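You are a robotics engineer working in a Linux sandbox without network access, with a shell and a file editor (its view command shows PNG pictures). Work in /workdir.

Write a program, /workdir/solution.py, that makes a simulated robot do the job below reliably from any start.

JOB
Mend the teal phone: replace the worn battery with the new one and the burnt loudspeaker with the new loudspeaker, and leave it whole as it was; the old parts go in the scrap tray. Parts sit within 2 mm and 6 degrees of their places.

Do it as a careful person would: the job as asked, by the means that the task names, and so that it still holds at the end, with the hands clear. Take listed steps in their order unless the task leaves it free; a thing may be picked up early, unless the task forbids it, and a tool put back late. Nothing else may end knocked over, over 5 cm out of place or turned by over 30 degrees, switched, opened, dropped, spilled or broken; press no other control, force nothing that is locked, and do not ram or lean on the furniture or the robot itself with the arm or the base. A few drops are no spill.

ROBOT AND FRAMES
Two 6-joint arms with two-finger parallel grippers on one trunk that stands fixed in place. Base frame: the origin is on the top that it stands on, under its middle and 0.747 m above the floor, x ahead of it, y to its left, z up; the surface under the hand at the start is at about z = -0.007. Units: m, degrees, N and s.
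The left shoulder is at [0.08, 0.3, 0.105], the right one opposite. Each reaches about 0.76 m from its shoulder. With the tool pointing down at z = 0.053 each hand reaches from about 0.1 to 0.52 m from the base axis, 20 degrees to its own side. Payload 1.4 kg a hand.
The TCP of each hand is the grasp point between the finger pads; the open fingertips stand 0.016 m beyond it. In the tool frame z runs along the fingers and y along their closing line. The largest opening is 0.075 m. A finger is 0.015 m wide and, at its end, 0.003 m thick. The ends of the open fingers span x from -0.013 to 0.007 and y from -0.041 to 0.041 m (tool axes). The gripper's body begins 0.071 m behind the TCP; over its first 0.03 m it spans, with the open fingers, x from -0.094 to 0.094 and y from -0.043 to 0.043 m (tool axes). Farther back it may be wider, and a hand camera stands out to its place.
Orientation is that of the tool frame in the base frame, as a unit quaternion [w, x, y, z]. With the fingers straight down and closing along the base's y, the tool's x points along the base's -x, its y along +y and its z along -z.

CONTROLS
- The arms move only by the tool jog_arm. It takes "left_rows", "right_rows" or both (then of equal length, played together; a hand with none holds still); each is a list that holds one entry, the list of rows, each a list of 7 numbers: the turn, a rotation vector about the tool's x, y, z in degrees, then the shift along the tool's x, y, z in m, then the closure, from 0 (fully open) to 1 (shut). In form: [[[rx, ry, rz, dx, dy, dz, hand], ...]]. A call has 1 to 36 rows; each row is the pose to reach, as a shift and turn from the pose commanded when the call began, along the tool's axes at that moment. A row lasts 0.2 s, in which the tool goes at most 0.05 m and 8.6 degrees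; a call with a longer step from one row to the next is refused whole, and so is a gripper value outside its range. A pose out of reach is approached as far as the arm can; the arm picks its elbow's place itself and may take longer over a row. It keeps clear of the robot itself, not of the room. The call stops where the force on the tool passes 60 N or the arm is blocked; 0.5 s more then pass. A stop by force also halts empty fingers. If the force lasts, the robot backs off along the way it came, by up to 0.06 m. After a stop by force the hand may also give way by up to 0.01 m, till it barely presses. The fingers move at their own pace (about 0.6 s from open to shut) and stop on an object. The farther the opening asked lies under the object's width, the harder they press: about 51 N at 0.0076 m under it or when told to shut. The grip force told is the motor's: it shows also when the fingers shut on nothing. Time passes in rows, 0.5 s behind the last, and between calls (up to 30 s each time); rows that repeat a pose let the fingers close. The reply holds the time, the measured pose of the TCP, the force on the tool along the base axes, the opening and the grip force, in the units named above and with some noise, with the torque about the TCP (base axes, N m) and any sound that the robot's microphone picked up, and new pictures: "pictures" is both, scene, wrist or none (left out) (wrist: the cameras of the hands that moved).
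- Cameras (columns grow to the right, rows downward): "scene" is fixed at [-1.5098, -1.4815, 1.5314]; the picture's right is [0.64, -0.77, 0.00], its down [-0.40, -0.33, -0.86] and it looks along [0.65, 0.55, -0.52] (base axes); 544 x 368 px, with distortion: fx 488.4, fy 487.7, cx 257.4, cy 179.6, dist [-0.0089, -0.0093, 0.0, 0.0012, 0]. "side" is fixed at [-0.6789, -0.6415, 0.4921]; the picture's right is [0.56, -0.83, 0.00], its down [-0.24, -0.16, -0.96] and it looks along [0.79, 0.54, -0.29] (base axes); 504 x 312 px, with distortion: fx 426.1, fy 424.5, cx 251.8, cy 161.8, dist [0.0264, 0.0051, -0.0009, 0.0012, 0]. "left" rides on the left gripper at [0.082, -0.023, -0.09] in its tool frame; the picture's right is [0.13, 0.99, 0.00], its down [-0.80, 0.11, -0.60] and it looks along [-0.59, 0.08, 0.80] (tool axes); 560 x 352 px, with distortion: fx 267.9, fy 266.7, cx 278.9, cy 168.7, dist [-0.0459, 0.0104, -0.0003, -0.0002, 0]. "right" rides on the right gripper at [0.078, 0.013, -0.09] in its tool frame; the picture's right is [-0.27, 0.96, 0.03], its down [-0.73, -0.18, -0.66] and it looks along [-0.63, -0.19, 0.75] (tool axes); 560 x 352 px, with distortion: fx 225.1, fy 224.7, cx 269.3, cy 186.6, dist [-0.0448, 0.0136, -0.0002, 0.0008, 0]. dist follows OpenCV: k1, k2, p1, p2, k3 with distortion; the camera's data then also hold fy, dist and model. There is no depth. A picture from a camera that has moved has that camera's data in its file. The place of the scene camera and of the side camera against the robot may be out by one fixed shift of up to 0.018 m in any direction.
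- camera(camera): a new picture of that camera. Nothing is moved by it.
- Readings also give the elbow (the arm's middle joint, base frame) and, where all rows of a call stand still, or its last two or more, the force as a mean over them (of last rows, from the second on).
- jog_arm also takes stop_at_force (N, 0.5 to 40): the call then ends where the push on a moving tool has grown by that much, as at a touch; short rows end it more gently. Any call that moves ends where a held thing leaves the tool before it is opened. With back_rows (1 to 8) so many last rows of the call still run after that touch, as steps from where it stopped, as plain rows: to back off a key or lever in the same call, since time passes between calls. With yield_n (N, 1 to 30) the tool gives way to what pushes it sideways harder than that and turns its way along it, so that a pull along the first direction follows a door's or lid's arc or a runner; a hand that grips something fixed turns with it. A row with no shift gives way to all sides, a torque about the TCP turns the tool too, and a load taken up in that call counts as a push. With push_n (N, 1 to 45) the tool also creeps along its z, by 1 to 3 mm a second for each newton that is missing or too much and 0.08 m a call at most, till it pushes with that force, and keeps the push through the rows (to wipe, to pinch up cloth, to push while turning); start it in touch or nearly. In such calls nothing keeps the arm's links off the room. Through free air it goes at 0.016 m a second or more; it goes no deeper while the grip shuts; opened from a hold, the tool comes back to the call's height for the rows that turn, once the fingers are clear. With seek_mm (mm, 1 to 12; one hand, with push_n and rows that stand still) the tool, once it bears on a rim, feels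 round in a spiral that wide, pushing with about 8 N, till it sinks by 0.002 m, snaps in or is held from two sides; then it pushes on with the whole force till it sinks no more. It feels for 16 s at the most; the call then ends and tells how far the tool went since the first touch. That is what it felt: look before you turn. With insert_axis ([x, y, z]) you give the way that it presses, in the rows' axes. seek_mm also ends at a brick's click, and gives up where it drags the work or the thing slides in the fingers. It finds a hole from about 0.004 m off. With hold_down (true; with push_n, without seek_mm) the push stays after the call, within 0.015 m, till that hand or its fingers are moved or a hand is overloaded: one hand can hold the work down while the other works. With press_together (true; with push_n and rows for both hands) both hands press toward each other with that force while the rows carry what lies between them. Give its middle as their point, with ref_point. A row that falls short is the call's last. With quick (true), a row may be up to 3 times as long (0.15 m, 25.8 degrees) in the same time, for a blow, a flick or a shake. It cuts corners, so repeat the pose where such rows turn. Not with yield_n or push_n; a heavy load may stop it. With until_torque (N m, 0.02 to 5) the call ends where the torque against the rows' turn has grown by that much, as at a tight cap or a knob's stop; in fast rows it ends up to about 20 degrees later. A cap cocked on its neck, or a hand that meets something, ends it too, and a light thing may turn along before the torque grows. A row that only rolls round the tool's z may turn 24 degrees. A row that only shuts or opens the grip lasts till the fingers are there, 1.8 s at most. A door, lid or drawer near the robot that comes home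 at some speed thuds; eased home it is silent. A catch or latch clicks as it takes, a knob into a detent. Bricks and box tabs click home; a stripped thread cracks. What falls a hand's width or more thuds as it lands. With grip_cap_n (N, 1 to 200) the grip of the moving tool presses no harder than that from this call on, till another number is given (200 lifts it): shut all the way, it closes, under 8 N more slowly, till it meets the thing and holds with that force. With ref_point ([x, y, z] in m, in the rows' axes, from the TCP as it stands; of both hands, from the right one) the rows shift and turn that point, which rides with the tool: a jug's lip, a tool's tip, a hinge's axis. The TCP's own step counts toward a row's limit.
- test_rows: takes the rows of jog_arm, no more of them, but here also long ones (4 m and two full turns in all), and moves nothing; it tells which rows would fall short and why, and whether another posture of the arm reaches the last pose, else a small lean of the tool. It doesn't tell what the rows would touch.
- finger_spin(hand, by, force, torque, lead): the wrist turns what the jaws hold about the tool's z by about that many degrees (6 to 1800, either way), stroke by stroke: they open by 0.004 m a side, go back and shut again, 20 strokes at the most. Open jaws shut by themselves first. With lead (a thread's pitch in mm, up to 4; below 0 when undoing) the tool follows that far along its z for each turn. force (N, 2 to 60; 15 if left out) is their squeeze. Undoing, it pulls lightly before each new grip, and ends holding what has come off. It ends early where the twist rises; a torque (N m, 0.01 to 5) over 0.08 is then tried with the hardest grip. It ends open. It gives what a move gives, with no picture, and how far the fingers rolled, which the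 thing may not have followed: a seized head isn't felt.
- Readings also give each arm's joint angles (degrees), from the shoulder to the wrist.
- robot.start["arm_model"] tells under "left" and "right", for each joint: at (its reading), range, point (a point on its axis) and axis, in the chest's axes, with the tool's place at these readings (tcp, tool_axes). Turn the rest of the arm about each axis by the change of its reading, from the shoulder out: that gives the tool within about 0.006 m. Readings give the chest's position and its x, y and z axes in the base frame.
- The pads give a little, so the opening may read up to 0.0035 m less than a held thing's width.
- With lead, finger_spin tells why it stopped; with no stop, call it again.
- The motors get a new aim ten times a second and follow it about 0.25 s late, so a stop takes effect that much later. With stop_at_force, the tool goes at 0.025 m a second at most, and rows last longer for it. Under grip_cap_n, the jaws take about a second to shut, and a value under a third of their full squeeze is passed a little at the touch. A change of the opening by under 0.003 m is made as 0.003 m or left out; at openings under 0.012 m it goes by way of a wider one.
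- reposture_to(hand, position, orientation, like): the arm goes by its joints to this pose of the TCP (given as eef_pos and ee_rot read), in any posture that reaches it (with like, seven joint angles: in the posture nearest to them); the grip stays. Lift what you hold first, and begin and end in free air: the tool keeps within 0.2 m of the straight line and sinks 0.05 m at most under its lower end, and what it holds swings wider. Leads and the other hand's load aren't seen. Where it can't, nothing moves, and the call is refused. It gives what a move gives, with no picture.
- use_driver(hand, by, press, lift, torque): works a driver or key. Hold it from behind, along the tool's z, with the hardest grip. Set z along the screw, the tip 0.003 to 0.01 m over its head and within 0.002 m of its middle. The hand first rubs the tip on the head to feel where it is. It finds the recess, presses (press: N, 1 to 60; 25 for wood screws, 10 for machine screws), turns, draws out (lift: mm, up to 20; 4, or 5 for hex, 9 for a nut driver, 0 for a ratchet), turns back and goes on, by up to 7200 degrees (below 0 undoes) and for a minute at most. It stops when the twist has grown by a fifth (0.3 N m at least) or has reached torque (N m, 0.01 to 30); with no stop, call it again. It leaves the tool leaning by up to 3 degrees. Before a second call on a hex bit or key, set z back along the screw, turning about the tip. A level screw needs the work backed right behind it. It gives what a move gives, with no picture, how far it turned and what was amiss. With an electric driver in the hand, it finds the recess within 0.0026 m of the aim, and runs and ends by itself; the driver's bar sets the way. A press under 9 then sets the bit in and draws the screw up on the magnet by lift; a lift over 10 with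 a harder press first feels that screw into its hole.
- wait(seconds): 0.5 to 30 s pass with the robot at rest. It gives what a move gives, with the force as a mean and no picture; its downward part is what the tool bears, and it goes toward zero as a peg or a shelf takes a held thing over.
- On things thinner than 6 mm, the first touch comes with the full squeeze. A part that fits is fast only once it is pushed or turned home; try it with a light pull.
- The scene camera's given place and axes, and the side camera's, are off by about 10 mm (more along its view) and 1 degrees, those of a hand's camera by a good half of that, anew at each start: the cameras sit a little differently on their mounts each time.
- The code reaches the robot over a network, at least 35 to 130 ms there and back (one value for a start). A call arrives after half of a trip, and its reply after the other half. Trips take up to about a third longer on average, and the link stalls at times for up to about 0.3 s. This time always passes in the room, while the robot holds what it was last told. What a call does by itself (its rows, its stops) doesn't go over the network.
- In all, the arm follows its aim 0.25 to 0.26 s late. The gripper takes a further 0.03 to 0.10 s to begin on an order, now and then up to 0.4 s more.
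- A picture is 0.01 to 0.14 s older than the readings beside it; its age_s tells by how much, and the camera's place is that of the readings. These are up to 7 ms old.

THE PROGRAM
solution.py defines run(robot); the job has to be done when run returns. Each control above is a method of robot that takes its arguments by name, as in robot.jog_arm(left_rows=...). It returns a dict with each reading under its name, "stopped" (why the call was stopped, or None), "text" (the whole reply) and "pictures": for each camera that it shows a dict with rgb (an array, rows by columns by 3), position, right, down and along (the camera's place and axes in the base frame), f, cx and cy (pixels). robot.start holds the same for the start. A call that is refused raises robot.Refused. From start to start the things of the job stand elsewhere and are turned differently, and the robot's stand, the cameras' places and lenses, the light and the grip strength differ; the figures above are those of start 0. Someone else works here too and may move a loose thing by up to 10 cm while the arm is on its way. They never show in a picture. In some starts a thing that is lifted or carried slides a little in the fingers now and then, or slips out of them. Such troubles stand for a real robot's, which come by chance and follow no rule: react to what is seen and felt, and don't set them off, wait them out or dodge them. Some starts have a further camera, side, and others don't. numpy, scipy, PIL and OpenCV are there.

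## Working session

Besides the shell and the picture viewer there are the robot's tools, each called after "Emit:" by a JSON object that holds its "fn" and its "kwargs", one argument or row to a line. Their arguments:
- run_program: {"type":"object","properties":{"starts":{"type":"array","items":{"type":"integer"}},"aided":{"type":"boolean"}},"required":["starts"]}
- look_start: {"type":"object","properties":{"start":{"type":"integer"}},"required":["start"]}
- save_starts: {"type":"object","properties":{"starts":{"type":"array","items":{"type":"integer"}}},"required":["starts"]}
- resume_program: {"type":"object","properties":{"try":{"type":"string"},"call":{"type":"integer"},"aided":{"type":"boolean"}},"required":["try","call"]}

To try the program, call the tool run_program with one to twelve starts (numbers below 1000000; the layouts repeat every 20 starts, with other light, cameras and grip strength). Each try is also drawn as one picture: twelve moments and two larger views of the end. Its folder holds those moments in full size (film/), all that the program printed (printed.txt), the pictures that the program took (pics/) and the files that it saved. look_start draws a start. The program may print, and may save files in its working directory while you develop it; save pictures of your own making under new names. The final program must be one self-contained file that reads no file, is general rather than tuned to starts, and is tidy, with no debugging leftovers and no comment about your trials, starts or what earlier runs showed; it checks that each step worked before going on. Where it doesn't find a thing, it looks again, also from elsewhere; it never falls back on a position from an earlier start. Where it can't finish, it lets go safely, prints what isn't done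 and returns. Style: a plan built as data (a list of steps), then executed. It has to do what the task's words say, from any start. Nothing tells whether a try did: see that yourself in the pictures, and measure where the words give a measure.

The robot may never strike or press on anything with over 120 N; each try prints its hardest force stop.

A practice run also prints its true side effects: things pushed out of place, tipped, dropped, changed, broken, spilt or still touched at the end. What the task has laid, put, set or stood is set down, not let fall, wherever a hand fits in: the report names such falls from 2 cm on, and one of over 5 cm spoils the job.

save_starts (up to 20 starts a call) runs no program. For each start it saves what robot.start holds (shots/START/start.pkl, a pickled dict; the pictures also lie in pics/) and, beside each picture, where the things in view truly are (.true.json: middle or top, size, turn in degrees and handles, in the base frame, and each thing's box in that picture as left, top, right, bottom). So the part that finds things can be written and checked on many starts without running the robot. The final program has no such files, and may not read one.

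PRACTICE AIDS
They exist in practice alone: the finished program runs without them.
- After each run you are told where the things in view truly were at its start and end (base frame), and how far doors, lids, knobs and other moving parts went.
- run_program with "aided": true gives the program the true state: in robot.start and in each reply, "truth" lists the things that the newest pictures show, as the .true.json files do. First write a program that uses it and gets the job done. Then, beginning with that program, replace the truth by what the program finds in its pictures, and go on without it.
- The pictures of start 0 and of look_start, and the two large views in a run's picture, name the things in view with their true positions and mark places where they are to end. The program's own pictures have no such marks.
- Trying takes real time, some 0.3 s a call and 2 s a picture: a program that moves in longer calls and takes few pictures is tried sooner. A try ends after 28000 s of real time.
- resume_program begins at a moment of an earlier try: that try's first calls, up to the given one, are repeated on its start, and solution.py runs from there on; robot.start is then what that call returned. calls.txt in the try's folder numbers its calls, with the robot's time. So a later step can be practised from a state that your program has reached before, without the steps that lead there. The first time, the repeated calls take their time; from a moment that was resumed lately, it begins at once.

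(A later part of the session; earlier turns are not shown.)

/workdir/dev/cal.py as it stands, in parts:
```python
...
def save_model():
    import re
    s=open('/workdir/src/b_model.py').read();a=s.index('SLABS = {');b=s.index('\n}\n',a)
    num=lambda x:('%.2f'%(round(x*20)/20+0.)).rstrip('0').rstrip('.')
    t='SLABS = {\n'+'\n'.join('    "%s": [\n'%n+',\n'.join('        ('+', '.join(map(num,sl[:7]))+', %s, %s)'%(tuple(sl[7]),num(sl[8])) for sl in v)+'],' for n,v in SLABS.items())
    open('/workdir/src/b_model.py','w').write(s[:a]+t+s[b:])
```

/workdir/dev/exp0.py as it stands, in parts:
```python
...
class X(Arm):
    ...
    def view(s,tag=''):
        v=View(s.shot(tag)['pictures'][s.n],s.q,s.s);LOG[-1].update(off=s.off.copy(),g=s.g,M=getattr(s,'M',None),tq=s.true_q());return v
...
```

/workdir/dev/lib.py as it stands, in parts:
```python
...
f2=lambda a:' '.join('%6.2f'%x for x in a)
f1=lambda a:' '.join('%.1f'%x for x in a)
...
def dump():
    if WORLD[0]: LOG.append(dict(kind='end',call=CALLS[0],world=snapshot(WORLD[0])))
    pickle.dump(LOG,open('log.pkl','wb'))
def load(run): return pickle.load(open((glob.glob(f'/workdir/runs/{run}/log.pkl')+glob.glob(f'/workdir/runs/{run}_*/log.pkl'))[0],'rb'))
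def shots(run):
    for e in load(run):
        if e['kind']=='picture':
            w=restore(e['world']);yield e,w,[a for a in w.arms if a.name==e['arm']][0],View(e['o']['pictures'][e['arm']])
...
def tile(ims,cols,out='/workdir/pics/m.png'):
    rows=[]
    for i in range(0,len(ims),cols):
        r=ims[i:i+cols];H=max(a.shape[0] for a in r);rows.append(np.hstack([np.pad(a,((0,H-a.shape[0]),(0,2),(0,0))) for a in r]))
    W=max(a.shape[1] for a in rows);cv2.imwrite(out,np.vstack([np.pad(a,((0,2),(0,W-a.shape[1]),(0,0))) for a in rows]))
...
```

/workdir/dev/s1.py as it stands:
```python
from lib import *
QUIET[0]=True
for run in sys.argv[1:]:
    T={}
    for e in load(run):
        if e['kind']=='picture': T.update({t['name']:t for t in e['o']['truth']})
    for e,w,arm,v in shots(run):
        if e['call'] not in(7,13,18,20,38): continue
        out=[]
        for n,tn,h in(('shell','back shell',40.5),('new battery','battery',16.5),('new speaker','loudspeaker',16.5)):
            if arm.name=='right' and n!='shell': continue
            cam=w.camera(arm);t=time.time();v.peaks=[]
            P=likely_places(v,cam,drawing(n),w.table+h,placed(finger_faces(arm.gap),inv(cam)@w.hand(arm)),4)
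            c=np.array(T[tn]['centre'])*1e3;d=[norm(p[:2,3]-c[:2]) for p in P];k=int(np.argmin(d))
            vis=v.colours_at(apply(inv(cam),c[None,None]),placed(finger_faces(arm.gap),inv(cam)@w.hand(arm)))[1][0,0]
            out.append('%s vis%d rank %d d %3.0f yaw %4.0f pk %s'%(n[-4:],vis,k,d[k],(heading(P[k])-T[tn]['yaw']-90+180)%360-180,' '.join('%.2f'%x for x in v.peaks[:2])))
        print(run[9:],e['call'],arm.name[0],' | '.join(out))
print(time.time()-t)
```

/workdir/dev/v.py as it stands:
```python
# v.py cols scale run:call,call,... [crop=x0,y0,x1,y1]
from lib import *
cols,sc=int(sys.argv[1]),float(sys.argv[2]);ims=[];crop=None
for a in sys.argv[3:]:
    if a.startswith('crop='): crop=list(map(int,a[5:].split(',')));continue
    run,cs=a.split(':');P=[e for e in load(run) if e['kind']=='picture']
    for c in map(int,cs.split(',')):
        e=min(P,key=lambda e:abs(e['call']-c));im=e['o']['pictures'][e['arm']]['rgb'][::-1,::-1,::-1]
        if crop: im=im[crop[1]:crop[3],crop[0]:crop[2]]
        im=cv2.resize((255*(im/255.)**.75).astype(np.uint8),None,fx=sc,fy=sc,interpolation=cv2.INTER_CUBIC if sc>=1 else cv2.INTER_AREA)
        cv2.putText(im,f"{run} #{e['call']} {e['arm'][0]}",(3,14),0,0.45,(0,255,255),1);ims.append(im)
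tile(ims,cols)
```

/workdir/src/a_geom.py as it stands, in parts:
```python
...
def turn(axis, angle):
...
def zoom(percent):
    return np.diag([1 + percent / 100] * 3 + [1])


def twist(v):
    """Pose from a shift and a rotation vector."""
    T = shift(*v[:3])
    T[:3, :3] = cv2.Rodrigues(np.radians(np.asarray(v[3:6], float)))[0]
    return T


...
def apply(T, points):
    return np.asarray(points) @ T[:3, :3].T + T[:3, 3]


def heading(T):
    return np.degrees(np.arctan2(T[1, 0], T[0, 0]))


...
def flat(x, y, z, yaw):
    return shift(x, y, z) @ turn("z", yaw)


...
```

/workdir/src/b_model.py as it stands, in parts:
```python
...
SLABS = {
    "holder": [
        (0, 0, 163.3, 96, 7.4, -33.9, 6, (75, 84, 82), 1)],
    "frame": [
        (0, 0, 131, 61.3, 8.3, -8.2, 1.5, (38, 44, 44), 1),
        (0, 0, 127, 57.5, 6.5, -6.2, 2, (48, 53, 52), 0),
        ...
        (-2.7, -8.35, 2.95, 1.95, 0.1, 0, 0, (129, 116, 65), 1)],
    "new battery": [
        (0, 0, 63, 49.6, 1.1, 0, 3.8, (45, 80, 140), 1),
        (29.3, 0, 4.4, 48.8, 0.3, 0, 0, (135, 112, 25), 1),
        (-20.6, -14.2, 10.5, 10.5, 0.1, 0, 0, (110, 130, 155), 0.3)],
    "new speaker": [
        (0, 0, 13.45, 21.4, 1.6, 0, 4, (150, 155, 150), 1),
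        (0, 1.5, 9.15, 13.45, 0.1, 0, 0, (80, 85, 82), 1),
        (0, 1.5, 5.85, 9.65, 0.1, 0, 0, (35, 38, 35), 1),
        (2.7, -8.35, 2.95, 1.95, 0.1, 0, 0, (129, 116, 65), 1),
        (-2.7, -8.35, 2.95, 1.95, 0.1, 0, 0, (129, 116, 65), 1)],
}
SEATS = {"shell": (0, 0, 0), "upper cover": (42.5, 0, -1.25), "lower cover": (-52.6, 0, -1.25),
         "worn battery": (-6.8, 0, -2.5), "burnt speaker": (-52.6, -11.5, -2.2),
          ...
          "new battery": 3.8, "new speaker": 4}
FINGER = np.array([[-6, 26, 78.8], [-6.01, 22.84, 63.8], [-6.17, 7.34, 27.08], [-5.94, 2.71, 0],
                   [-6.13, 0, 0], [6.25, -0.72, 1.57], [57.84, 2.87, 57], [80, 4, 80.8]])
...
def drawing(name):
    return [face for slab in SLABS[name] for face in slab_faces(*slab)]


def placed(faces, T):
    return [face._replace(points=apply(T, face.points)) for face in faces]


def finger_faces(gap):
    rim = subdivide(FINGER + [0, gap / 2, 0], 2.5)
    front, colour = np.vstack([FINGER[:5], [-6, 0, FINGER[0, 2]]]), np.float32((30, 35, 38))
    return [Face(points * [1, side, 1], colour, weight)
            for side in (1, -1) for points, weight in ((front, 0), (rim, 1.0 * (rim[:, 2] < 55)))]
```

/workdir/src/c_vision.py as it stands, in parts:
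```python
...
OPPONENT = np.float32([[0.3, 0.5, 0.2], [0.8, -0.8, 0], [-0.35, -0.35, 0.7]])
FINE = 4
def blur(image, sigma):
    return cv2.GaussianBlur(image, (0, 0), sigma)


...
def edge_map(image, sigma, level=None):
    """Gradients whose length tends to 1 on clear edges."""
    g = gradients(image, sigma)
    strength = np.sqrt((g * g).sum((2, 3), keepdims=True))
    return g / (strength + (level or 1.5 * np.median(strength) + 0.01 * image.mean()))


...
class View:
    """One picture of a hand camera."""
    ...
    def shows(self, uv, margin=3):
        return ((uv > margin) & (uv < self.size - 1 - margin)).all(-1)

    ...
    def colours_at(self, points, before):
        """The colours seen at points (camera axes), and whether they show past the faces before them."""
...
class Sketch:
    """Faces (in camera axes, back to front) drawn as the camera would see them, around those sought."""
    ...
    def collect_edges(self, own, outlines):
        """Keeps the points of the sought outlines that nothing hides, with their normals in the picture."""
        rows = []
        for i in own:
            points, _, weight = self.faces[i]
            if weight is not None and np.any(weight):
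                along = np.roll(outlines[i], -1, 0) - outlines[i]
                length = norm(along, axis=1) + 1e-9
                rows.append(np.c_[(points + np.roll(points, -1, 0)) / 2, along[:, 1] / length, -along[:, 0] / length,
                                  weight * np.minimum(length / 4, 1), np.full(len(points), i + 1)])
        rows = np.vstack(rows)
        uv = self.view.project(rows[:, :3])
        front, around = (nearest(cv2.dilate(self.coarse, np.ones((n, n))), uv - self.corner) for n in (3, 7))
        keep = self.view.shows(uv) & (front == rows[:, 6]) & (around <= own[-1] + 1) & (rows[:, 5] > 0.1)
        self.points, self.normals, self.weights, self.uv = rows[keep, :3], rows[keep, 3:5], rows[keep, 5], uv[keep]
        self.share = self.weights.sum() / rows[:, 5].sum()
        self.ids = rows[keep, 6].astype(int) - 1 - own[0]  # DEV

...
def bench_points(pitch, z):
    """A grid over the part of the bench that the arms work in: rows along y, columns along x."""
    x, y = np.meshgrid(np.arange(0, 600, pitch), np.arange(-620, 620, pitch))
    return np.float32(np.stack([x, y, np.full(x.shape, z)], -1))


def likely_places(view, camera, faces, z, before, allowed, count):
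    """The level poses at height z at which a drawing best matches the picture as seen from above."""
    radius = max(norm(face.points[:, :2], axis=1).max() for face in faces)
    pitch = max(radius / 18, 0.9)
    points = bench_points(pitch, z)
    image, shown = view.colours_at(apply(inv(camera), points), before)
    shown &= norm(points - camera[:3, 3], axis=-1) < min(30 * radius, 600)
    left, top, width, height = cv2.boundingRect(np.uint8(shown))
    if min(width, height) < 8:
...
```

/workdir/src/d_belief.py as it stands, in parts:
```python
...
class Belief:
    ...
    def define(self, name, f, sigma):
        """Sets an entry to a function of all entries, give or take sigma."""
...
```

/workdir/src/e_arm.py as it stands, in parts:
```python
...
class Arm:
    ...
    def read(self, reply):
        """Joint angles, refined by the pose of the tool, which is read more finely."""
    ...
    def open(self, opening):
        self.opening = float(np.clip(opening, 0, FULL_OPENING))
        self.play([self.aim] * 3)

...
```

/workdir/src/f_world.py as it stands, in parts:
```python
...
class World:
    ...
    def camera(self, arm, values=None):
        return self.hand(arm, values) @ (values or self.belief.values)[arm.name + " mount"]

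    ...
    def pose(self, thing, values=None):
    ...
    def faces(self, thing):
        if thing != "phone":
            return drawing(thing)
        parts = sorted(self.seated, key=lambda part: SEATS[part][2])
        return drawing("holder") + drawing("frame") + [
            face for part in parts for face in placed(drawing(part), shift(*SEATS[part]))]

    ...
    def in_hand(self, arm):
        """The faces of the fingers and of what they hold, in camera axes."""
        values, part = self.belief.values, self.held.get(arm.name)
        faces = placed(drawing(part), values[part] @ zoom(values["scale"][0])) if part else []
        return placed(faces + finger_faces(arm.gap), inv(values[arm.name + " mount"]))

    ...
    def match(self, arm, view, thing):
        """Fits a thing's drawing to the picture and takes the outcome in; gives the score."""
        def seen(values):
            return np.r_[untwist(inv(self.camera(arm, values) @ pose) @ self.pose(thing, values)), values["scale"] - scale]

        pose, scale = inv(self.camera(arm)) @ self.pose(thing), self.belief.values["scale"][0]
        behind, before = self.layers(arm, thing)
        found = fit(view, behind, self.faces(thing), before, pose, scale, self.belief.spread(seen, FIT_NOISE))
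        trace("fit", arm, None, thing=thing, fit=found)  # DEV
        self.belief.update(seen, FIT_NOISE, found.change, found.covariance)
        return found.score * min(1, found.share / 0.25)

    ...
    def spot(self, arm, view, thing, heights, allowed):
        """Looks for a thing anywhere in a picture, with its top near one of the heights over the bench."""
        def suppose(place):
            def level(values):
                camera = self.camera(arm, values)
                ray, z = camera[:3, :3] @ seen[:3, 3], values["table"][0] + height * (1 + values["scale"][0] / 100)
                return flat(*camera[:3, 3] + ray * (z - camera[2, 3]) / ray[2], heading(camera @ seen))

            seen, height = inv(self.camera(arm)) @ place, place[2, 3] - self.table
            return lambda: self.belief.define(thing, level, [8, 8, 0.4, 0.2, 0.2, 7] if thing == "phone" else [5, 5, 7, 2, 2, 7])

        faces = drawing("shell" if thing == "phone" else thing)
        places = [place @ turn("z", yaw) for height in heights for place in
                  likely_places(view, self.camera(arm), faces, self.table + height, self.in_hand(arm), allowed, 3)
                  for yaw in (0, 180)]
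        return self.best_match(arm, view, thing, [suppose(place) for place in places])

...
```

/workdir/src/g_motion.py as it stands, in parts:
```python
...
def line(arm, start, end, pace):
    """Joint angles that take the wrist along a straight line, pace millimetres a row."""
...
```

Emit:
{"fn": "run_program", "kwargs": {
  "starts": [1,2,13],
  "aided": true
}}

```text
start 1: the program crashed; ended at 29 s after 22 calls; force stops 0; side effects: none; picture: runs/018_start1/film.png
truly, at the start (base frame, m): phone frame middle [0.359, -0.029, 0.033], turned -87.0 degrees; battery middle [0.454, 0.221, 0.013], turned -79.0 degrees; loudspeaker middle [0.461, 0.158, 0.013], turned -87.0 degrees; back shell middle [0.359, -0.029, 0.036], turned -87.0 degrees; scrap top [0.387, -0.347, 0.002], turned -80.0 degrees; scrap tray middle [0.387, -0.347, 0.01], turned -80.0 degrees; parts rest middle [0.455, 0.193, 0.005], turned -82.0 degrees; leaflet middle [0.584, -0.111, 0.125], turned -90.0 degrees; shell carton middle [0.574, 0.495, 0.081], turned -86.0 degrees; shell carton middle [0.577, 0.5, 0.048], turned -81.0 degrees; shell carton middle [0.579, 0.505, 0.015], turned -88.0 degrees; air duster can middle [0.653, -0.549, 0.085], turned -44.0 degrees
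truly, at the end (base frame, m): phone frame middle [0.359, -0.029, 0.033], turned -87.0 degrees; battery middle [0.454, 0.221, 0.013], turned -79.0 degrees; loudspeaker middle [0.461, 0.158, 0.013], turned -87.0 degrees; back shell middle [0.359, -0.029, 0.036], turned -87.0 degrees; scrap top [0.387, -0.347, 0.002], turned -80.0 degrees; leaflet middle [0.584, -0.111, 0.125], turned -90.0 degrees; scrap tray middle [0.387, -0.347, 0.01], turned -80.0 degrees; parts rest middle [0.455, 0.193, 0.005], turned -82.0 degrees; shell carton middle [0.574, 0.495, 0.081], turned -86.0 degrees; shell carton middle [0.577, 0.5, 0.048], turned -81.0 degrees; shell carton middle [0.579, 0.505, 0.015], turned -88.0 degrees
Traceback (most recent call last):
  File "/workdir/dev/lib.py", line 50, in run
    try: main(robot)
         ~~~~^^^^^^^
  File "solution.py", line 15, in run
    assert w.spot(a,v,'phone',[40.5],lambda p:norm(p[...,:2]-xy,axis=-1)<90)
           ~~~~~~^^^^^^^^^^^^^^^^^^^^^^^^^^^^^^^^^^^^^^^^^^^^^^^^^^^^^^^^^^^
AssertionError

start 2: the program crashed; ended at 30 s after 22 calls; force stops 0; side effects: none; picture: runs/018_start2/film.png
truly, at the start (base frame, m): phone frame middle [0.337, 0.072, 0.025], turned -77.0 degrees; battery middle [0.295, 0.229, 0.007], turned -76.0 degrees; loudspeaker middle [0.298, 0.168, 0.007], turned -78.0 degrees; back shell middle [0.337, 0.072, 0.029], turned -77.0 degrees; scrap top [0.414, -0.232, -0.005], turned -60.0 degrees; leaflet middle [0.515, 0.185, 0.131], turned -78.0 degrees; scrap tray middle [0.414, -0.232, 0.003], turned -60.0 degrees; parts rest middle [0.296, 0.204, -0.002], turned -77.0 degrees; air duster can middle [0.725, -0.353, 0.088], turned -66.0 degrees; shell carton middle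 [0.47, 0.598, 0.073], turned -104.0 degrees; shell carton middle [0.474, 0.601, 0.04], turned -99.0 degrees; shell carton middle [0.478, 0.605, 0.008], turned -106.0 degrees
truly, at the end (base frame, m): phone frame middle [0.337, 0.072, 0.025], turned -77.0 degrees; battery middle [0.295, 0.229, 0.007], turned -76.0 degrees; loudspeaker middle [0.298, 0.168, 0.007], turned -78.0 degrees; back shell middle [0.337, 0.072, 0.029], turned -77.0 degrees; scrap top [0.414, -0.232, -0.005], turned -60.0 degrees; parts rest middle [0.296, 0.204, -0.002], turned -77.0 degrees; leaflet middle [0.515, 0.185, 0.131], turned -78.0 degrees; scrap tray middle [0.414, -0.232, 0.003], turned -60.0 degrees
Traceback (most recent call last):
  File "/workdir/dev/lib.py", line 50, in run
    try: main(robot)
         ~~~~^^^^^^^
  File "solution.py", line 15, in run
    assert w.spot(a,v,'phone',[40.5],lambda p:norm(p[...,:2]-xy,axis=-1)<90)
           ~~~~~~^^^^^^^^^^^^^^^^^^^^^^^^^^^^^^^^^^^^^^^^^^^^^^^^^^^^^^^^^^^
AssertionError

start 13: the program crashed; ended at 30 s after 22 calls; force stops 0; side effects: none; picture: runs/018_start13/film.png
truly, at the start (base frame, m): phone frame middle [0.343, -0.093, 0.028], turned -94.0 degrees; battery middle [0.333, 0.131, 0.011], turned -74.0 degrees; loudspeaker middle [0.338, 0.073, 0.011], turned 106.0 degrees; back shell middle [0.343, -0.093, 0.031], turned -94.0 degrees; scrap top [0.324, -0.414, 0.0], turned -95.0 degrees; scrap tray middle [0.324, -0.414, 0.009], turned -95.0 degrees; parts rest middle [0.337, 0.108, 0.002], turned -79.0 degrees; shell carton middle [0.631, 0.373, 0.083], turned -75.0 degrees; shell carton middle [0.633, 0.379, 0.048], turned -70.0 degrees; shell carton middle [0.634, 0.385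, 0.014], turned -77.0 degrees; leaflet middle [0.547, -0.023, 0.126], turned -95.0 degrees; air duster can middle [0.586, -0.589, 0.082], turned -44.0 degrees
truly, at the end (base frame, m): phone frame middle [0.343, -0.093, 0.028], turned -94.0 degrees; battery middle [0.333, 0.131, 0.011], turned -74.0 degrees; loudspeaker middle [0.338, 0.073, 0.011], turned 106.0 degrees; back shell middle [0.343, -0.093, 0.031], turned -94.0 degrees; scrap top [0.324, -0.414, 0.0], turned -95.0 degrees; leaflet middle [0.547, -0.023, 0.126], turned -95.0 degrees; parts rest middle [0.337, 0.108, 0.002], turned -79.0 degrees; scrap tray middle [0.324, -0.414, 0.009], turned -95.0 degrees; shell carton middle [0.631, 0.373, 0.083], turned -75.0 degrees; shell carton middle [0.633, 0.379, 0.048], turned -70.0 degrees; shell carton middle [0.634, 0.385, 0.014], turned -77.0 degrees
Traceback (most recent call last):
  File "/workdir/dev/lib.py", line 50, in run
    try: main(robot)
         ~~~~^^^^^^^
  File "solution.py", line 15, in run
    assert w.spot(a,v,'phone',[40.5],lambda p:norm(p[...,:2]-xy,axis=-1)<90)
           ~~~~~~^^^^^^^^^^^^^^^^^^^^^^^^^^^^^^^^^^^^^^^^^^^^^^^^^^^^^^^^^^^
AssertionError
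```

```bash
cd /workdir && for s in 1 2 13; do grep -E "guess|STATE|RESULT|Error" runs/018_start$s/trace.txt; done
```

```text
phone guess [388. -76.]
AssertionError
phone guess [320.  96.]
AssertionError
phone guess [ 360. -108.]
AssertionError
```

```bash
cd /workdir && for s in 1 2 13; do grep "fit phone" runs/018_start$s/trace.txt | cut -c20-; echo; done; python3 dev/v.py 3 0.9 018_start{1,2,13}:22
```

```text
      -8.79  18.73  12.23   3.08   2.18 -22.20   0.85 score 0.54 share 0.15
     -28.27 -11.65 -35.59   6.36  -7.13 -21.45  -2.22 score 0.30 share 0.24
       4.37 -34.93  14.26   2.18   1.98  25.66   0.14 score 0.66 share 0.13
     -16.01  29.13  11.45  -1.20  -6.51  25.96   0.02 score 0.41 share 0.17
      15.61  -2.50  10.11 -12.71   2.61   0.72   0.17 score 0.23 share 0.17
     -15.79   0.30  24.57  10.49  -1.43   1.08   1.69 score 0.30 share 0.14

       6.04   0.81  -6.43   1.85  -3.43  -3.36  -0.45 score 0.14 share 0.26
     -22.30  34.37 -40.20  -6.14   1.58  -5.38  -4.64 score 0.28 share 0.26
      -7.96   7.85  -7.05  -1.60  -1.61  -9.58  -0.31 score 0.11 share 0.24
      14.58 -13.82 -14.15   4.67   2.53  -7.46  -0.19 score 0.13 share 0.24
      -0.64   2.56 -28.78  -7.89  11.15  -3.73  -1.32 score 0.19 share 0.24
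      -0.05  -1.67 -25.54   5.92 -11.60  -4.05  -0.84 score 0.11 share 0.24

      -2.32   5.58   6.58  -3.63  -0.34  -2.42   0.43 score 0.21 share 0.26
       2.75  -4.74 -12.86   0.11  -1.81  -2.29  -1.24 score 0.21 share 0.26
      -0.63 -13.47  -2.82  -1.91   3.01  -0.87  -0.50 score 0.07 share 0.25
      10.13  15.69  -2.16  -3.83  -2.46   0.98   0.08 score 0.06 share 0.24
      -5.36  -2.73   4.91   3.26  -0.93   2.89  -0.45 score 0.14 share 0.21
       5.53   2.43   4.56  -2.81   1.36   2.80  -0.41 score 0.11 share 0.24
```

View /workdir/pics/m.png

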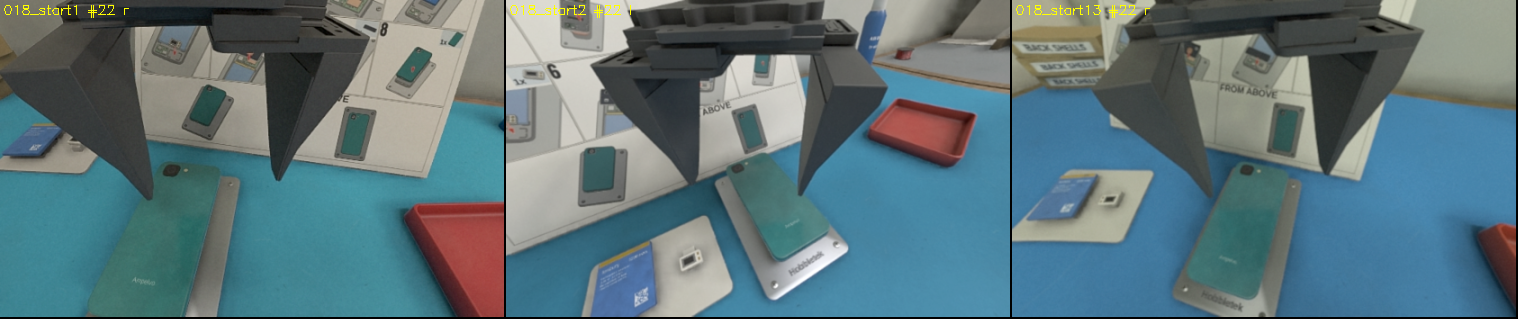

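```bash
cd /workdir && cat > dev/s3.py <<'E'
from lib import *
import lib
QUIET[0]=True
ims=[];fit0=lib.fit
def myfit(view,behind,faces,before,pose,scale,prior):
    t=time.time();r=fit0(view,behind,faces,before,pose,scale,prior);im=np.ascontiguousarray(np.uint8(view.image[...,::-1]))
    for T,c in((pose,(0,0,255)),(pose@twist(r.change)@zoom(r.change[6]),(0,255,255))):
        for p in Sketch(view,behind,placed(faces,T),before,8).uv: cv2.circle(im,tuple(np.int32(p)),1,c,-1)
    cv2.putText(im:=np.ascontiguousarray(im[::-1,::-1][130:,100:440]),'%.2f %.2f %.1fs'%(r.score,r.share,time.time()-t),(3,14),0,.5,(255,255,255));res.append((r.score,im));return r
lib.fit=myfit
for run in sys.argv[1:]:
    e,w,a,v=list(shots(run))[-1];T={t['name']:t for t in e['o']['truth']};xy=np.array(T['back shell']['centre'][:2])*1e3;res=[]
    print(xy,T['back shell']['yaw']+90,[f1([*p[:2,3],heading(p)]) for p in likely_places(v,w.camera(a),drawing('shell'),w.table+40.5,w.in_hand(a),lambda p:norm(p[...,:2]-xy,axis=-1)<90,3)],f2(v.peaks))
    print(w.spot(a,v,'phone',[40.5],lambda p:norm(p[...,:2]-xy,axis=-1)<90));ims+=[r[1] for r in res[:4]]
tile(ims,4)
E
python3 dev/s3.py 018_start{1,2,13}
```

```text
[359. -29.] 3.0 ['375.8 -50.6 24.0', '364.1 -4.1 -24.0', '329.3 -35.1 -60.0']   0.33   0.27   0.26
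False
[337.  72.] 13.0 ['329.3 19.2 -156.0', '348.6 158.6 -84.0', '298.3 77.3 -72.0']   0.19   0.17   0.17
False
[343. -93.] -4.0 ['321.5 -50.6 84.0', '321.5 -97.0 120.0', '360.3 -27.3 -12.0']   0.30   0.28   0.20
False
```

View /workdir/pics/m.png

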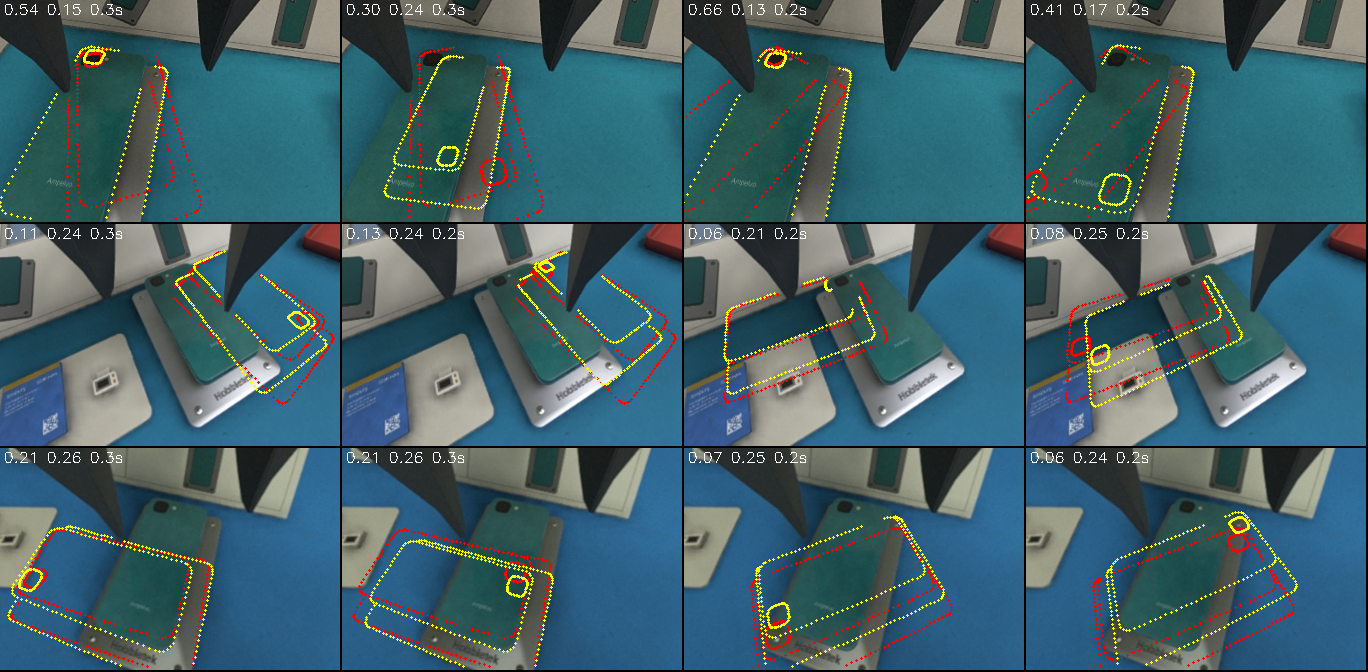

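```bash
cd /workdir && python3 - <<'E'
p='src/c_vision.py';s=open(p).read()
a=s.index('def likely_places')
s=s[:a]+'''def edge_lines(image):
    """The direction of edges as a vector at twice their angle, so that either side may be the brighter one."""
    gx, gy = np.moveaxis(edge_map(image, 1, 2.5), 2, 0)
    return np.dstack([(gx * gx - gy * gy).sum(2), 2 * (gx * gy).sum(2)])


def likely_places(view, camera, faces, z, before, allowed, count):
    """The level poses at height z at which a drawing best matches the picture as seen from above."""
    radius = max(norm(face.points[:, :2], axis=1).max() for face in faces)
    pitch = max(radius / 18, 0.9)
    points = bench_points(pitch, z)
    image, shown = view.colours_at(apply(inv(camera), points), before)
    shown &= norm(points - camera[:3, 3], axis=-1) < min(30 * radius, 600)
    left, top, width, height = cv2.boundingRect(np.uint8(shown))
    if min(width, height) < 8:
        return []
    box, half = np.s_[top:top + height, left:left + width], int(radius / pitch) + 4
    seen = np.pad(edge_lines(image[box]) * shown[box][..., None], [(half, half), (half, half), (0, 0)])
    scores = []
    for yaw in range(0, 360, 10):
        plan = np.full(((2 * half + 1) * FINE,) * 2 + (3,), faces[0].colour + (60, 0, 60), np.float32)
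        for face in placed(faces, turn("z", yaw)):
            cv2.fillPoly(plan, [np.int32((face.points[:, :2] / pitch + half + 0.5) * FINE)], face.colour.tolist())
        drawn = edge_lines(cv2.resize(plan, (2 * half + 1,) * 2, interpolation=cv2.INTER_AREA))
        scores.append(cv2.matchTemplate(seen, drawn, cv2.TM_CCORR) / (drawn ** 2).sum())
    tint = np.log((image[box] + 10) / (np.median(plan[(plan != plan[0, 0]).any(2)], 0) + 10)) @ OPPONENT.T
    alike = np.where(shown[box], np.exp(-((tint / [1.2, 0.4, 0.4]) ** 2).sum(2)), 0.5)
    best, places = np.max(scores, 0) * blur(alike, half / 4) * allowed(points[box]), []
    for _ in range(count):
        column, row = cv2.minMaxLoc(best)[3]
        places.append(flat(*points[box][row, column], 10 * np.argmax([score[row, column] for score in scores])))
        view.peaks = getattr(view, "peaks", []) + [best.max()]  # DEV
        cv2.circle(best, (column, row), half // 2, -1, -1)
    return places


'''
s=s.replace('''        keep = self.view.shows(uv) & (front == rows[:, 6]) & (around <= own[-1] + 1) & (rows[:, 5] > 0.1)
''','''        in_sight = self.view.shows(uv) & (around <= own[-1] + 1)
        keep = in_sight & (front == rows[:, 6]) & (rows[:, 5] > 0.1)
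''').replace("self.share = self.weights.sum() / rows[:, 5].sum()","self.share = rows[in_sight, 5].sum() / rows[:, 5].sum()")
open(p,'w').write(s)
p='src/b_model.py';s=open(p).read()
s=s.replace("(75, 84, 82)","(88, 93, 91)")
open(p,'w').write(s)
E
python3 dev/s3.py 018_start{1,2,13}; sed -i 's/w.hand(arm)),4)/w.hand(arm)),lambda p:1,3)/' dev/s1.py;  export OMP_NUM_THREADS=1 OPENBLAS_NUM_THREADS=1; sed -i 's/not in(7,13,18,20,38)/not in(13,26,38)/' dev/s1.py;(python3 dev/s1.py 017_start0 017_start1 017_start2 > /tmp/a 2>&1 &  python3 dev/s1.py 017_start6 017_start9 017_start13 >/tmp/b 2>&1; wait); cat /tmp/a /tmp/b
```

```text
[359. -29.] 3.0 ['364.1 -31.2 0.0', '387.4 -112.5 -170.0', '317.6 -31.2 180.0']   0.27   0.21   0.18
True
[337.  72.] 13.0 ['309.9 77.3 -170.0', '329.3 15.3 -160.0', '278.9 46.3 -80.0']   0.21   0.17   0.13
True
[343. -93.] -4.0 ['340.9 -93.2 -10.0', '329.3 -170.6 170.0', '356.4 -27.3 -10.0']   0.36   0.21   0.20
True
0 13 l hell vis1 rank 1 d  15 yaw  160 pk 0.31 0.19 | tery vis1 rank 0 d  11 yaw    3 pk 0.58 0.26 | aker vis1 rank 1 d   1 yaw   13 pk 0.44 0.38
0 26 l hell vis1 rank 0 d  21 yaw    0 pk 0.22 0.15 | tery vis1 rank 0 d   8 yaw    3 pk 0.74 0.30 | aker vis1 rank 0 d   7 yaw    3 pk 0.50 0.41
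0 38 l hell vis1 rank 0 d  15 yaw    0 pk 0.34 0.27 | tery vis1 rank 0 d  26 yaw    3 pk 0.37 0.30 | aker vis1 rank 0 d  20 yaw    3 pk 0.37 0.32
1 13 l hell vis0 rank 0 d 516 yaw   47 pk 0.25 0.23 | tery vis0 rank 2 d  38 yaw  169 pk 0.16 0.16 | aker vis0 rank 2 d  99 yaw -173 pk 0.29 0.17
1 26 l hell vis0 rank 0 d 131 yaw   97 pk 0.21 0.20 | tery vis1 rank 0 d  11 yaw   -1 pk 0.62 0.19 | aker vis1 rank 1 d   9 yaw  177 pk 0.49 0.33
1 38 l hell vis1 rank 0 d  93 yaw   87 pk 0.22 0.21 | tery vis0 rank 0 d  34 yaw -171 pk 0.17 0.16 | aker vis0 rank 2 d 255 yaw   17 pk 0.30 0.29
2 13 l hell vis1 rank 1 d  10 yaw    7 pk 0.26 0.26 | tery vis1 rank 0 d  18 yaw  176 pk 0.53 0.26 | aker vis1 rank 0 d   7 yaw   -2 pk 0.46 0.35
2 26 l hell vis1 rank 0 d  12 yaw   -3 pk 0.23 0.21 | tery vis1 rank 0 d   9 yaw   -4 pk 0.75 0.23 | aker vis1 rank 0 d   7 yaw   -2 pk 0.49 0.30
2 38 l hell vis1 rank 2 d  80 yaw  177 pk 0.32 0.30 | tery vis1 rank 0 d  13 yaw   -4 pk 0.47 0.26 | aker vis1 rank 0 d  12 yaw   -2 pk 0.43 0.43
0.6509964466094971
6 13 l hell vis0 rank 0 d 271 yaw  148 pk 0.14 0.12 | tery vis1 rank 0 d  17 yaw  -10 pk 0.62 0.18 | aker vis1 rank 2 d  99 yaw   90 pk 0.32 0.28
6 26 l hell vis0 rank 2 d  25 yaw  -92 pk 0.15 0.13 | tery vis1 rank 0 d   1 yaw    0 pk 0.65 0.21 | aker vis1 rank 0 d   6 yaw    0 pk 0.42 0.30
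6 38 l hell vis1 rank 0 d  36 yaw  168 pk 0.17 0.14 | tery vis1 rank 0 d  18 yaw    0 pk 0.16 0.13 | aker vis0 rank 1 d  54 yaw    0 pk 0.28 0.23
9 13 l hell vis0 rank 0 d 195 yaw -116 pk 0.16 0.16 | tery vis1 rank 0 d  15 yaw    0 pk 0.45 0.25 | aker vis0 rank 2 d  90 yaw  -87 pk 0.33 0.31
9 26 l hell vis0 rank 1 d  96 yaw  -16 pk 0.18 0.13 | tery vis1 rank 0 d  11 yaw    0 pk 0.81 0.33 | aker vis1 rank 2 d   5 yaw -177 pk 0.35 0.29
9 38 l hell vis1 rank 0 d  44 yaw  174 pk 0.23 0.15 | tery vis1 rank 0 d  27 yaw    0 pk 0.61 0.23 | aker vis1 rank 1 d  22 yaw   -7 pk 0.44 0.43
13 13 l hell vis0 rank 2 d 210 yaw   94 pk 0.17 0.16 | tery vis1 rank 0 d  22 yaw    4 pk 0.47 0.28 | aker vis1 rank 0 d  21 yaw   -6 pk 0.36 0.31
13 26 l hell vis0 rank 0 d 120 yaw -176 pk 0.21 0.15 | tery vis1 rank 0 d   5 yaw   -6 pk 0.64 0.28 | aker vis1 rank 0 d   4 yaw   -6 pk 0.42 0.31
13 38 l hell vis1 rank 0 d 148 yaw  104 pk 0.16 0.15 | tery vis1 rank 0 d  22 yaw   -6 pk 0.35 0.23 | aker vis1 rank 0 d  18 yaw   -6 pk 0.28 0.28
0.6458427906036377
```

View /workdir/pics/m.png

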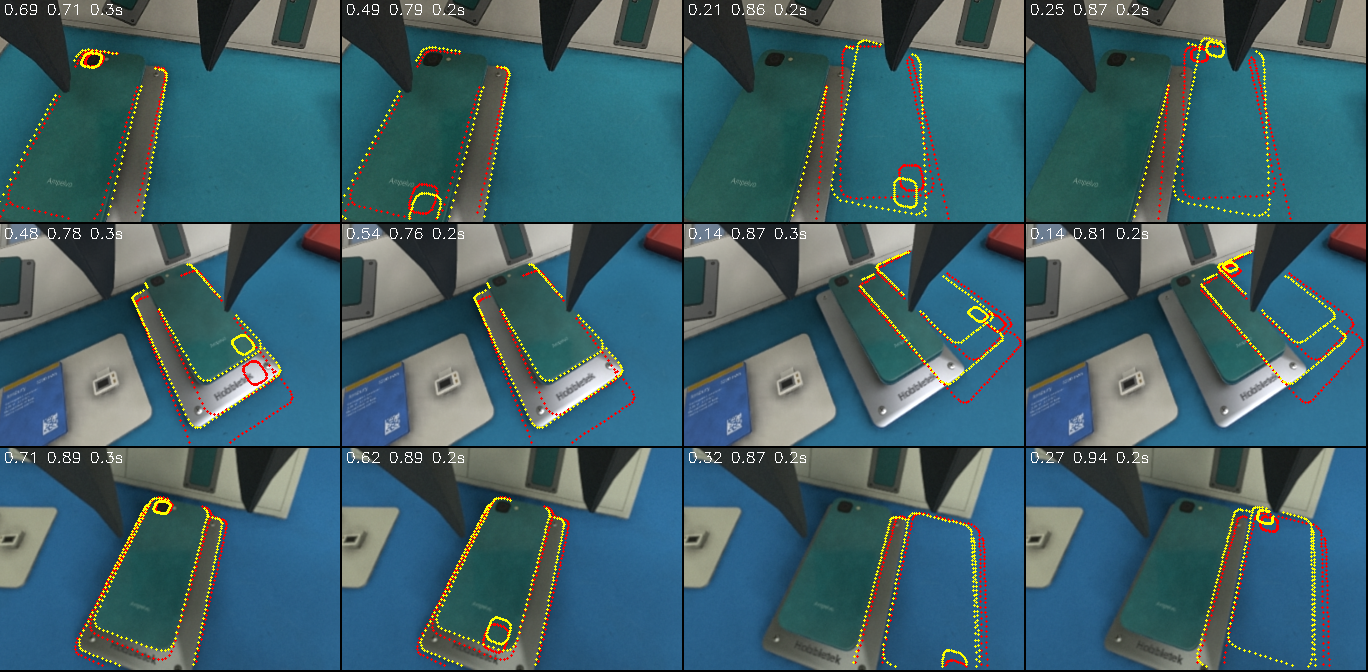

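```bash
cd /workdir && python3 - <<'E'
p='src/b_model.py';s=open(p).read()
s=s.replace("np.vstack([FINGER[:5], [-6, 0, FINGER[0, 2]]]), np","np.vstack([FINGER[:5], [-6, 0, FINGER[0, 2]]]) + [0, gap / 2, 0], np")
open(p,'w').write(s)
p='src/c_vision.py';s=open(p).read()
a=s.index('def edge_lines')
s=s[:a]+'''def edge_features(image):
    """Edges by twice their angle, so that either side may be the brighter one, and signed along each axis."""
    gx, gy = np.moveaxis(edge_map(image, 1, 3), 2, 0)
    return [np.dstack([(gx * gx - gy * gy).sum(2), 2 * (gx * gy).sum(2)]), gx, gy]


@lru_cache(None)
def templates(name):
    """A drawing from above: millimetres per pixel, its main colour, and its edges for every ten degrees of turn."""
    length, width, main = *SLABS[name][MAIN[name]][2:4], np.float32(SLABS[name][MAIN[name]][7])
    pitch = max(np.hypot(length, width) / 36, 0.9)
    side, turned = 2 * int(np.hypot(length, width) / 2 / pitch) + 9, []
    for yaw in range(0, 360, 10):
        features = []
        for ground in (main + (60, 0, 60), main):
            plan = np.full((side * FINE, side * FINE, 3), ground, np.float32)
            for face in placed(drawing(name), turn("z", yaw)):
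                if face.weight is not None:
                    cv2.fillPoly(plan, [np.int32((face.points[:, :2] / pitch + side / 2) * FINE)], face.colour.tolist())
            features.append(edge_features(cv2.resize(plan, (side, side), interpolation=cv2.INTER_AREA)))
        turned.append(features[0][:1] + features[1][1:])
    return pitch, main, turned


def likely_places(view, camera, name, z, before, allowed, count=3):
    """The level poses at height z at which a drawing best matches the picture as seen from above."""
    pitch, colour, turned = templates(name)
    points, half = bench_points(pitch, z), len(turned[0][0]) // 2
    image, shown = view.colours_at(apply(inv(camera), points), before)
    shown &= norm(points - camera[:3, 3], axis=-1) < min(400 * pitch, 600)
    left, top, width, height = cv2.boundingRect(np.uint8(shown))
    if min(width, height) < 8:
        return []
    points, image, shown = (a[top:top + height, left:left + width] for a in (points, image, shown))
    seen = [np.pad(feature * shown[..., None], [(half, half), (half, half), (0, 0)]) for feature in edge_features(image)]
    scores = np.array([sum(cv2.matchTemplate(a, b, cv2.TM_CCORR) for a, b in zip(seen, drawn)) for drawn in turned])
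    tint = np.log((image + 10) / (colour + 10)) @ OPPONENT.T
    alike = np.where(shown, np.exp(-((tint / [1.5, 0.4, 0.4]) ** 2).sum(2)), 0.5)
    best, places = scores.max(0) * blur(alike, half / 4) * allowed(points), []
    for _ in range(count):
        column, row = cv2.minMaxLoc(best)[3]
        places.append(flat(*points[row, column], 10 * scores[:, row, column].argmax()))
        view.peaks = getattr(view, "peaks", []) + [best.max() / 100]  # DEV
        cv2.circle(best, (column, row), half // 2, -1, -1)
    return places


'''
open(p,'w').write(s)
p='src/b_model.py';s=open(p).read()
s=s.replace("FINGER = np","MAIN = {name: int(np.argmax([slab[2] * slab[3] for slab in slabs])) for name, slabs in SLABS.items()}\nFINGER = np")
open(p,'w').write(s)
p='src/f_world.py';s=open(p).read()
s=s.replace('''faces = drawing("shell" if thing == "phone" else thing)''','''name = "shell" if thing == "phone" else thing''').replace("self.camera(arm), faces, self.table + height, self.in_hand(arm), allowed, 3)","self.camera(arm), name, self.table + height, self.in_hand(arm), allowed)").replace("found.share / 0.25","found.share / (0.15 if thing == \"phone\" else 0.6)")
open(p,'w').write(s)
E
sed -i 's/cam,drawing(n),/cam,n,/' dev/s1.py; export OMP_NUM_THREADS=1 OPENBLAS_NUM_THREADS=1;(python3 dev/s1.py 017_start0 017_start1 > /tmp/a 2>&1 &  python3 dev/s1.py 017_start9 017_start13 >/tmp/b 2>&1; wait); cat /tmp/a /tmp/b | cut -d'|' -f2-
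cat > dev/s4.py <<'E'
from lib import *
QUIET[0]=True;out=[]
for run in sys.argv[2:]:
    for e,w,a,v in shots(run):
        if not 26<=e['call']<=36: continue
        n='new battery' if e['call']<=30 else 'new speaker'
        w.belief.define('phone',lambda _:flat(0,-900,30,0),[1]*6)
        ok=w.spot(a,v,n,[16.5],lambda p:1)
        if not ok: print(run,e['call'],'none');continue
        T={t['name']:t for t in e['o']['truth']}['battery' if n=='new battery' else 'loudspeaker']
        A=inv(w.camera(a))@w.pose(n);dy=(heading(w.pose(n))-T['yaw']+90)%360-180
        if abs(dy)>10: print(run,e['call'],'yaw',dy);continue
        out.append((run,e['call'],n,A,w.size,e['o']['pictures']['left'],w.in_hand(a)))
pickle.dump(out,open(sys.argv[1],'wb'))
E
(python3 dev/s4.py /tmp/n1.pkl 017_start{0,1,2} &  python3 dev/s4.py /tmp/n2.pkl 017_start{6,9,13} ; wait)
cat >> dev/lib.py <<'E'
def orthoimg(v,A,s,hx,hy,k,z=0,before=[]):
    X,Y=np.meshgrid(np.arange(hx,-hx,-1/k),np.arange(hy,-hy,-1/k),indexing='ij')
    return v.colours_at(apply(A,np.stack([X,Y,0*X+z],-1)*s),before)
def gridded(im,hx,hy,k,step=5,gam=.75):
    im=np.ascontiguousarray(np.uint8(255*(np.clip(im[...,::-1],0,255)/255)**gam))
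    for x in range(-int(hx//step)*step,int(hx)+1,step): r=int((hx-x)*k);cv2.line(im,(0,r),(8,r),(0,255,255));cv2.putText(im,str(x),(9,r+4),0,.35,(0,255,255))
    for y in range(-int(hy//step)*step,int(hy)+1,step): c=int((hy-y)*k);cv2.line(im,(c,0),(c,8),(0,255,255));cv2.putText(im,str(y),(c-8,19),0,.35,(0,255,255))
    return im
E
cd dev; python3 - <<'E'
from lib import *
O=pickle.load(open('/tmp/n1.pkl','rb'))+pickle.load(open('/tmp/n2.pkl','rb'));ims=[]
for n,hx,hy,k in(('new battery',35,29,7),('new speaker',10,14,24)):
    im=np.mean([orthoimg(View(o[5]),o[3],o[4],hx,hy,k)[0] for o in O if o[2]==n],0);ims.append(gridded(im,hx,hy,k,5 if k<10 else 2))
    print([im[int((hx-x)*k),int((hy-y)*k)].round() for x,y in([(-5,5),(29,5),(29,-12),(-20,-14),(22,14),(10,10)] if k<10 else [(0,1.5),(3.8,1.5),(5.7,0),(2.7,-8.3),(8,0)])])
tile(ims,2)
E
```

```text
 tery vis1 rank 0 d   9 yaw    3 pk 2.25 1.18 | aker vis1 rank 1 d   9 yaw  133 pk 2.47 1.77
 tery vis1 rank 0 d   8 yaw    3 pk 2.66 1.39 | aker vis1 rank 0 d   7 yaw    3 pk 2.58 1.88
 tery vis1 rank 0 d  23 yaw    3 pk 1.27 1.20 | aker vis1 rank 0 d  20 yaw    3 pk 1.92 1.66
 tery vis0 rank 2 d  34 yaw   99 pk 1.10 0.89 | aker vis0 rank 1 d 166 yaw   77 pk 0.58 0.56
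 tery vis1 rank 0 d  13 yaw   -1 pk 2.36 1.03 | aker vis1 rank 2 d   3 yaw  -23 pk 2.67 1.61
 tery vis0 rank 0 d 351 yaw   89 pk 0.72 0.71 | aker vis0 rank 1 d 270 yaw   -3 pk 1.44 1.27
2.052079200744629
 tery vis1 rank 0 d  17 yaw   10 pk 1.89 1.04 | aker vis0 rank 0 d  67 yaw -177 pk 1.17 1.14
 tery vis1 rank 0 d  11 yaw    0 pk 3.16 1.10 | aker vis1 rank 1 d   5 yaw  173 pk 1.25 1.23
 tery vis1 rank 0 d  27 yaw    0 pk 2.51 0.92 | aker vis1 rank 0 d  21 yaw    3 pk 2.08 1.87
 tery vis1 rank 0 d  21 yaw   -6 pk 1.76 1.21 | aker vis1 rank 0 d  21 yaw   -6 pk 1.93 1.77
 tery vis1 rank 0 d   6 yaw   -6 pk 2.32 1.31 | aker vis1 rank 0 d   4 yaw   -6 pk 1.87 1.37
 tery vis1 rank 0 d  23 yaw   -6 pk 1.57 1.55 | aker vis1 rank 1 d   2 yaw -176 pk 1.67 1.31
1.9591186046600342
[array([ 37.,  71., 112.], dtype=float32), array([123.,  96.,  17.], dtype=float32), array([97., 79., 37.], dtype=float32), array([ 94., 114., 138.], dtype=float32), array([ 89., 113., 141.], dtype=float32), array([ 54.,  83., 118.], dtype=float32)]
[array([29., 28., 26.], dtype=float32), array([77., 76., 70.], dtype=float32), array([158., 154., 141.], dtype=float32), array([84., 72., 45.], dtype=float32), array([115., 112., 100.], dtype=float32)]
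```

View /workdir/pics/m.png

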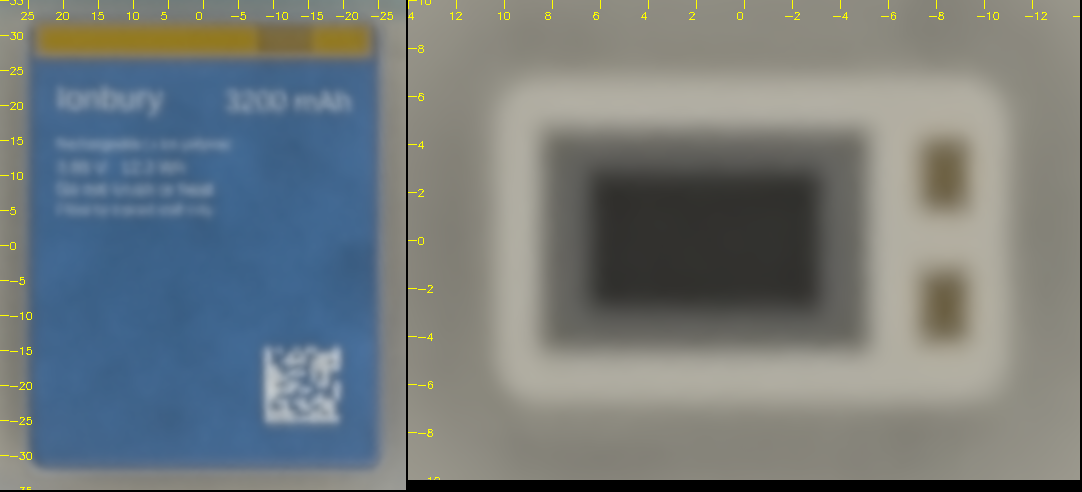

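```bash
cd /workdir && python3 - <<'E'
p='src/b_model.py';s=open(p).read()
a=s.index('    "new battery": [');b=s.index('}\nSEATS')
s=s[:a]+'''    "new battery": [
        (0, 0, 63, 49.6, 1.1, 0, 3.8, (37, 71, 115), 1),
        (29.1, 0, 4.3, 47.7, 0.1, 0, 0, (123, 98, 17), 1),
        (29.1, -11.6, 4.3, 8, 0.1, 0, 0, (97, 79, 37), 0.5),
        (-19.9, -14.1, 10.7, 10.7, 0.1, 0, 0, (100, 120, 142), 0.5)],
    "new speaker": [
        (0, 0, 13.45, 21.4, 1.6, 0, 4, (158, 156, 146), 1),
        (0, 1.5, 9.15, 13.45, 0.1, 0, 0, (77, 76, 72), 1),
        (0, 1.5, 5.85, 9.65, 0.1, 0, 0, (29, 29, 27), 1),
        (2.7, -8.35, 2.95, 1.95, 0.1, 0, 0, (80, 68, 38), 1),
        (-2.7, -8.35, 2.95, 1.95, 0.1, 0, 0, (80, 68, 38), 1)],
'''+s[b:]
open(p,'w').write(s)
E
```

```text
(no output)
```

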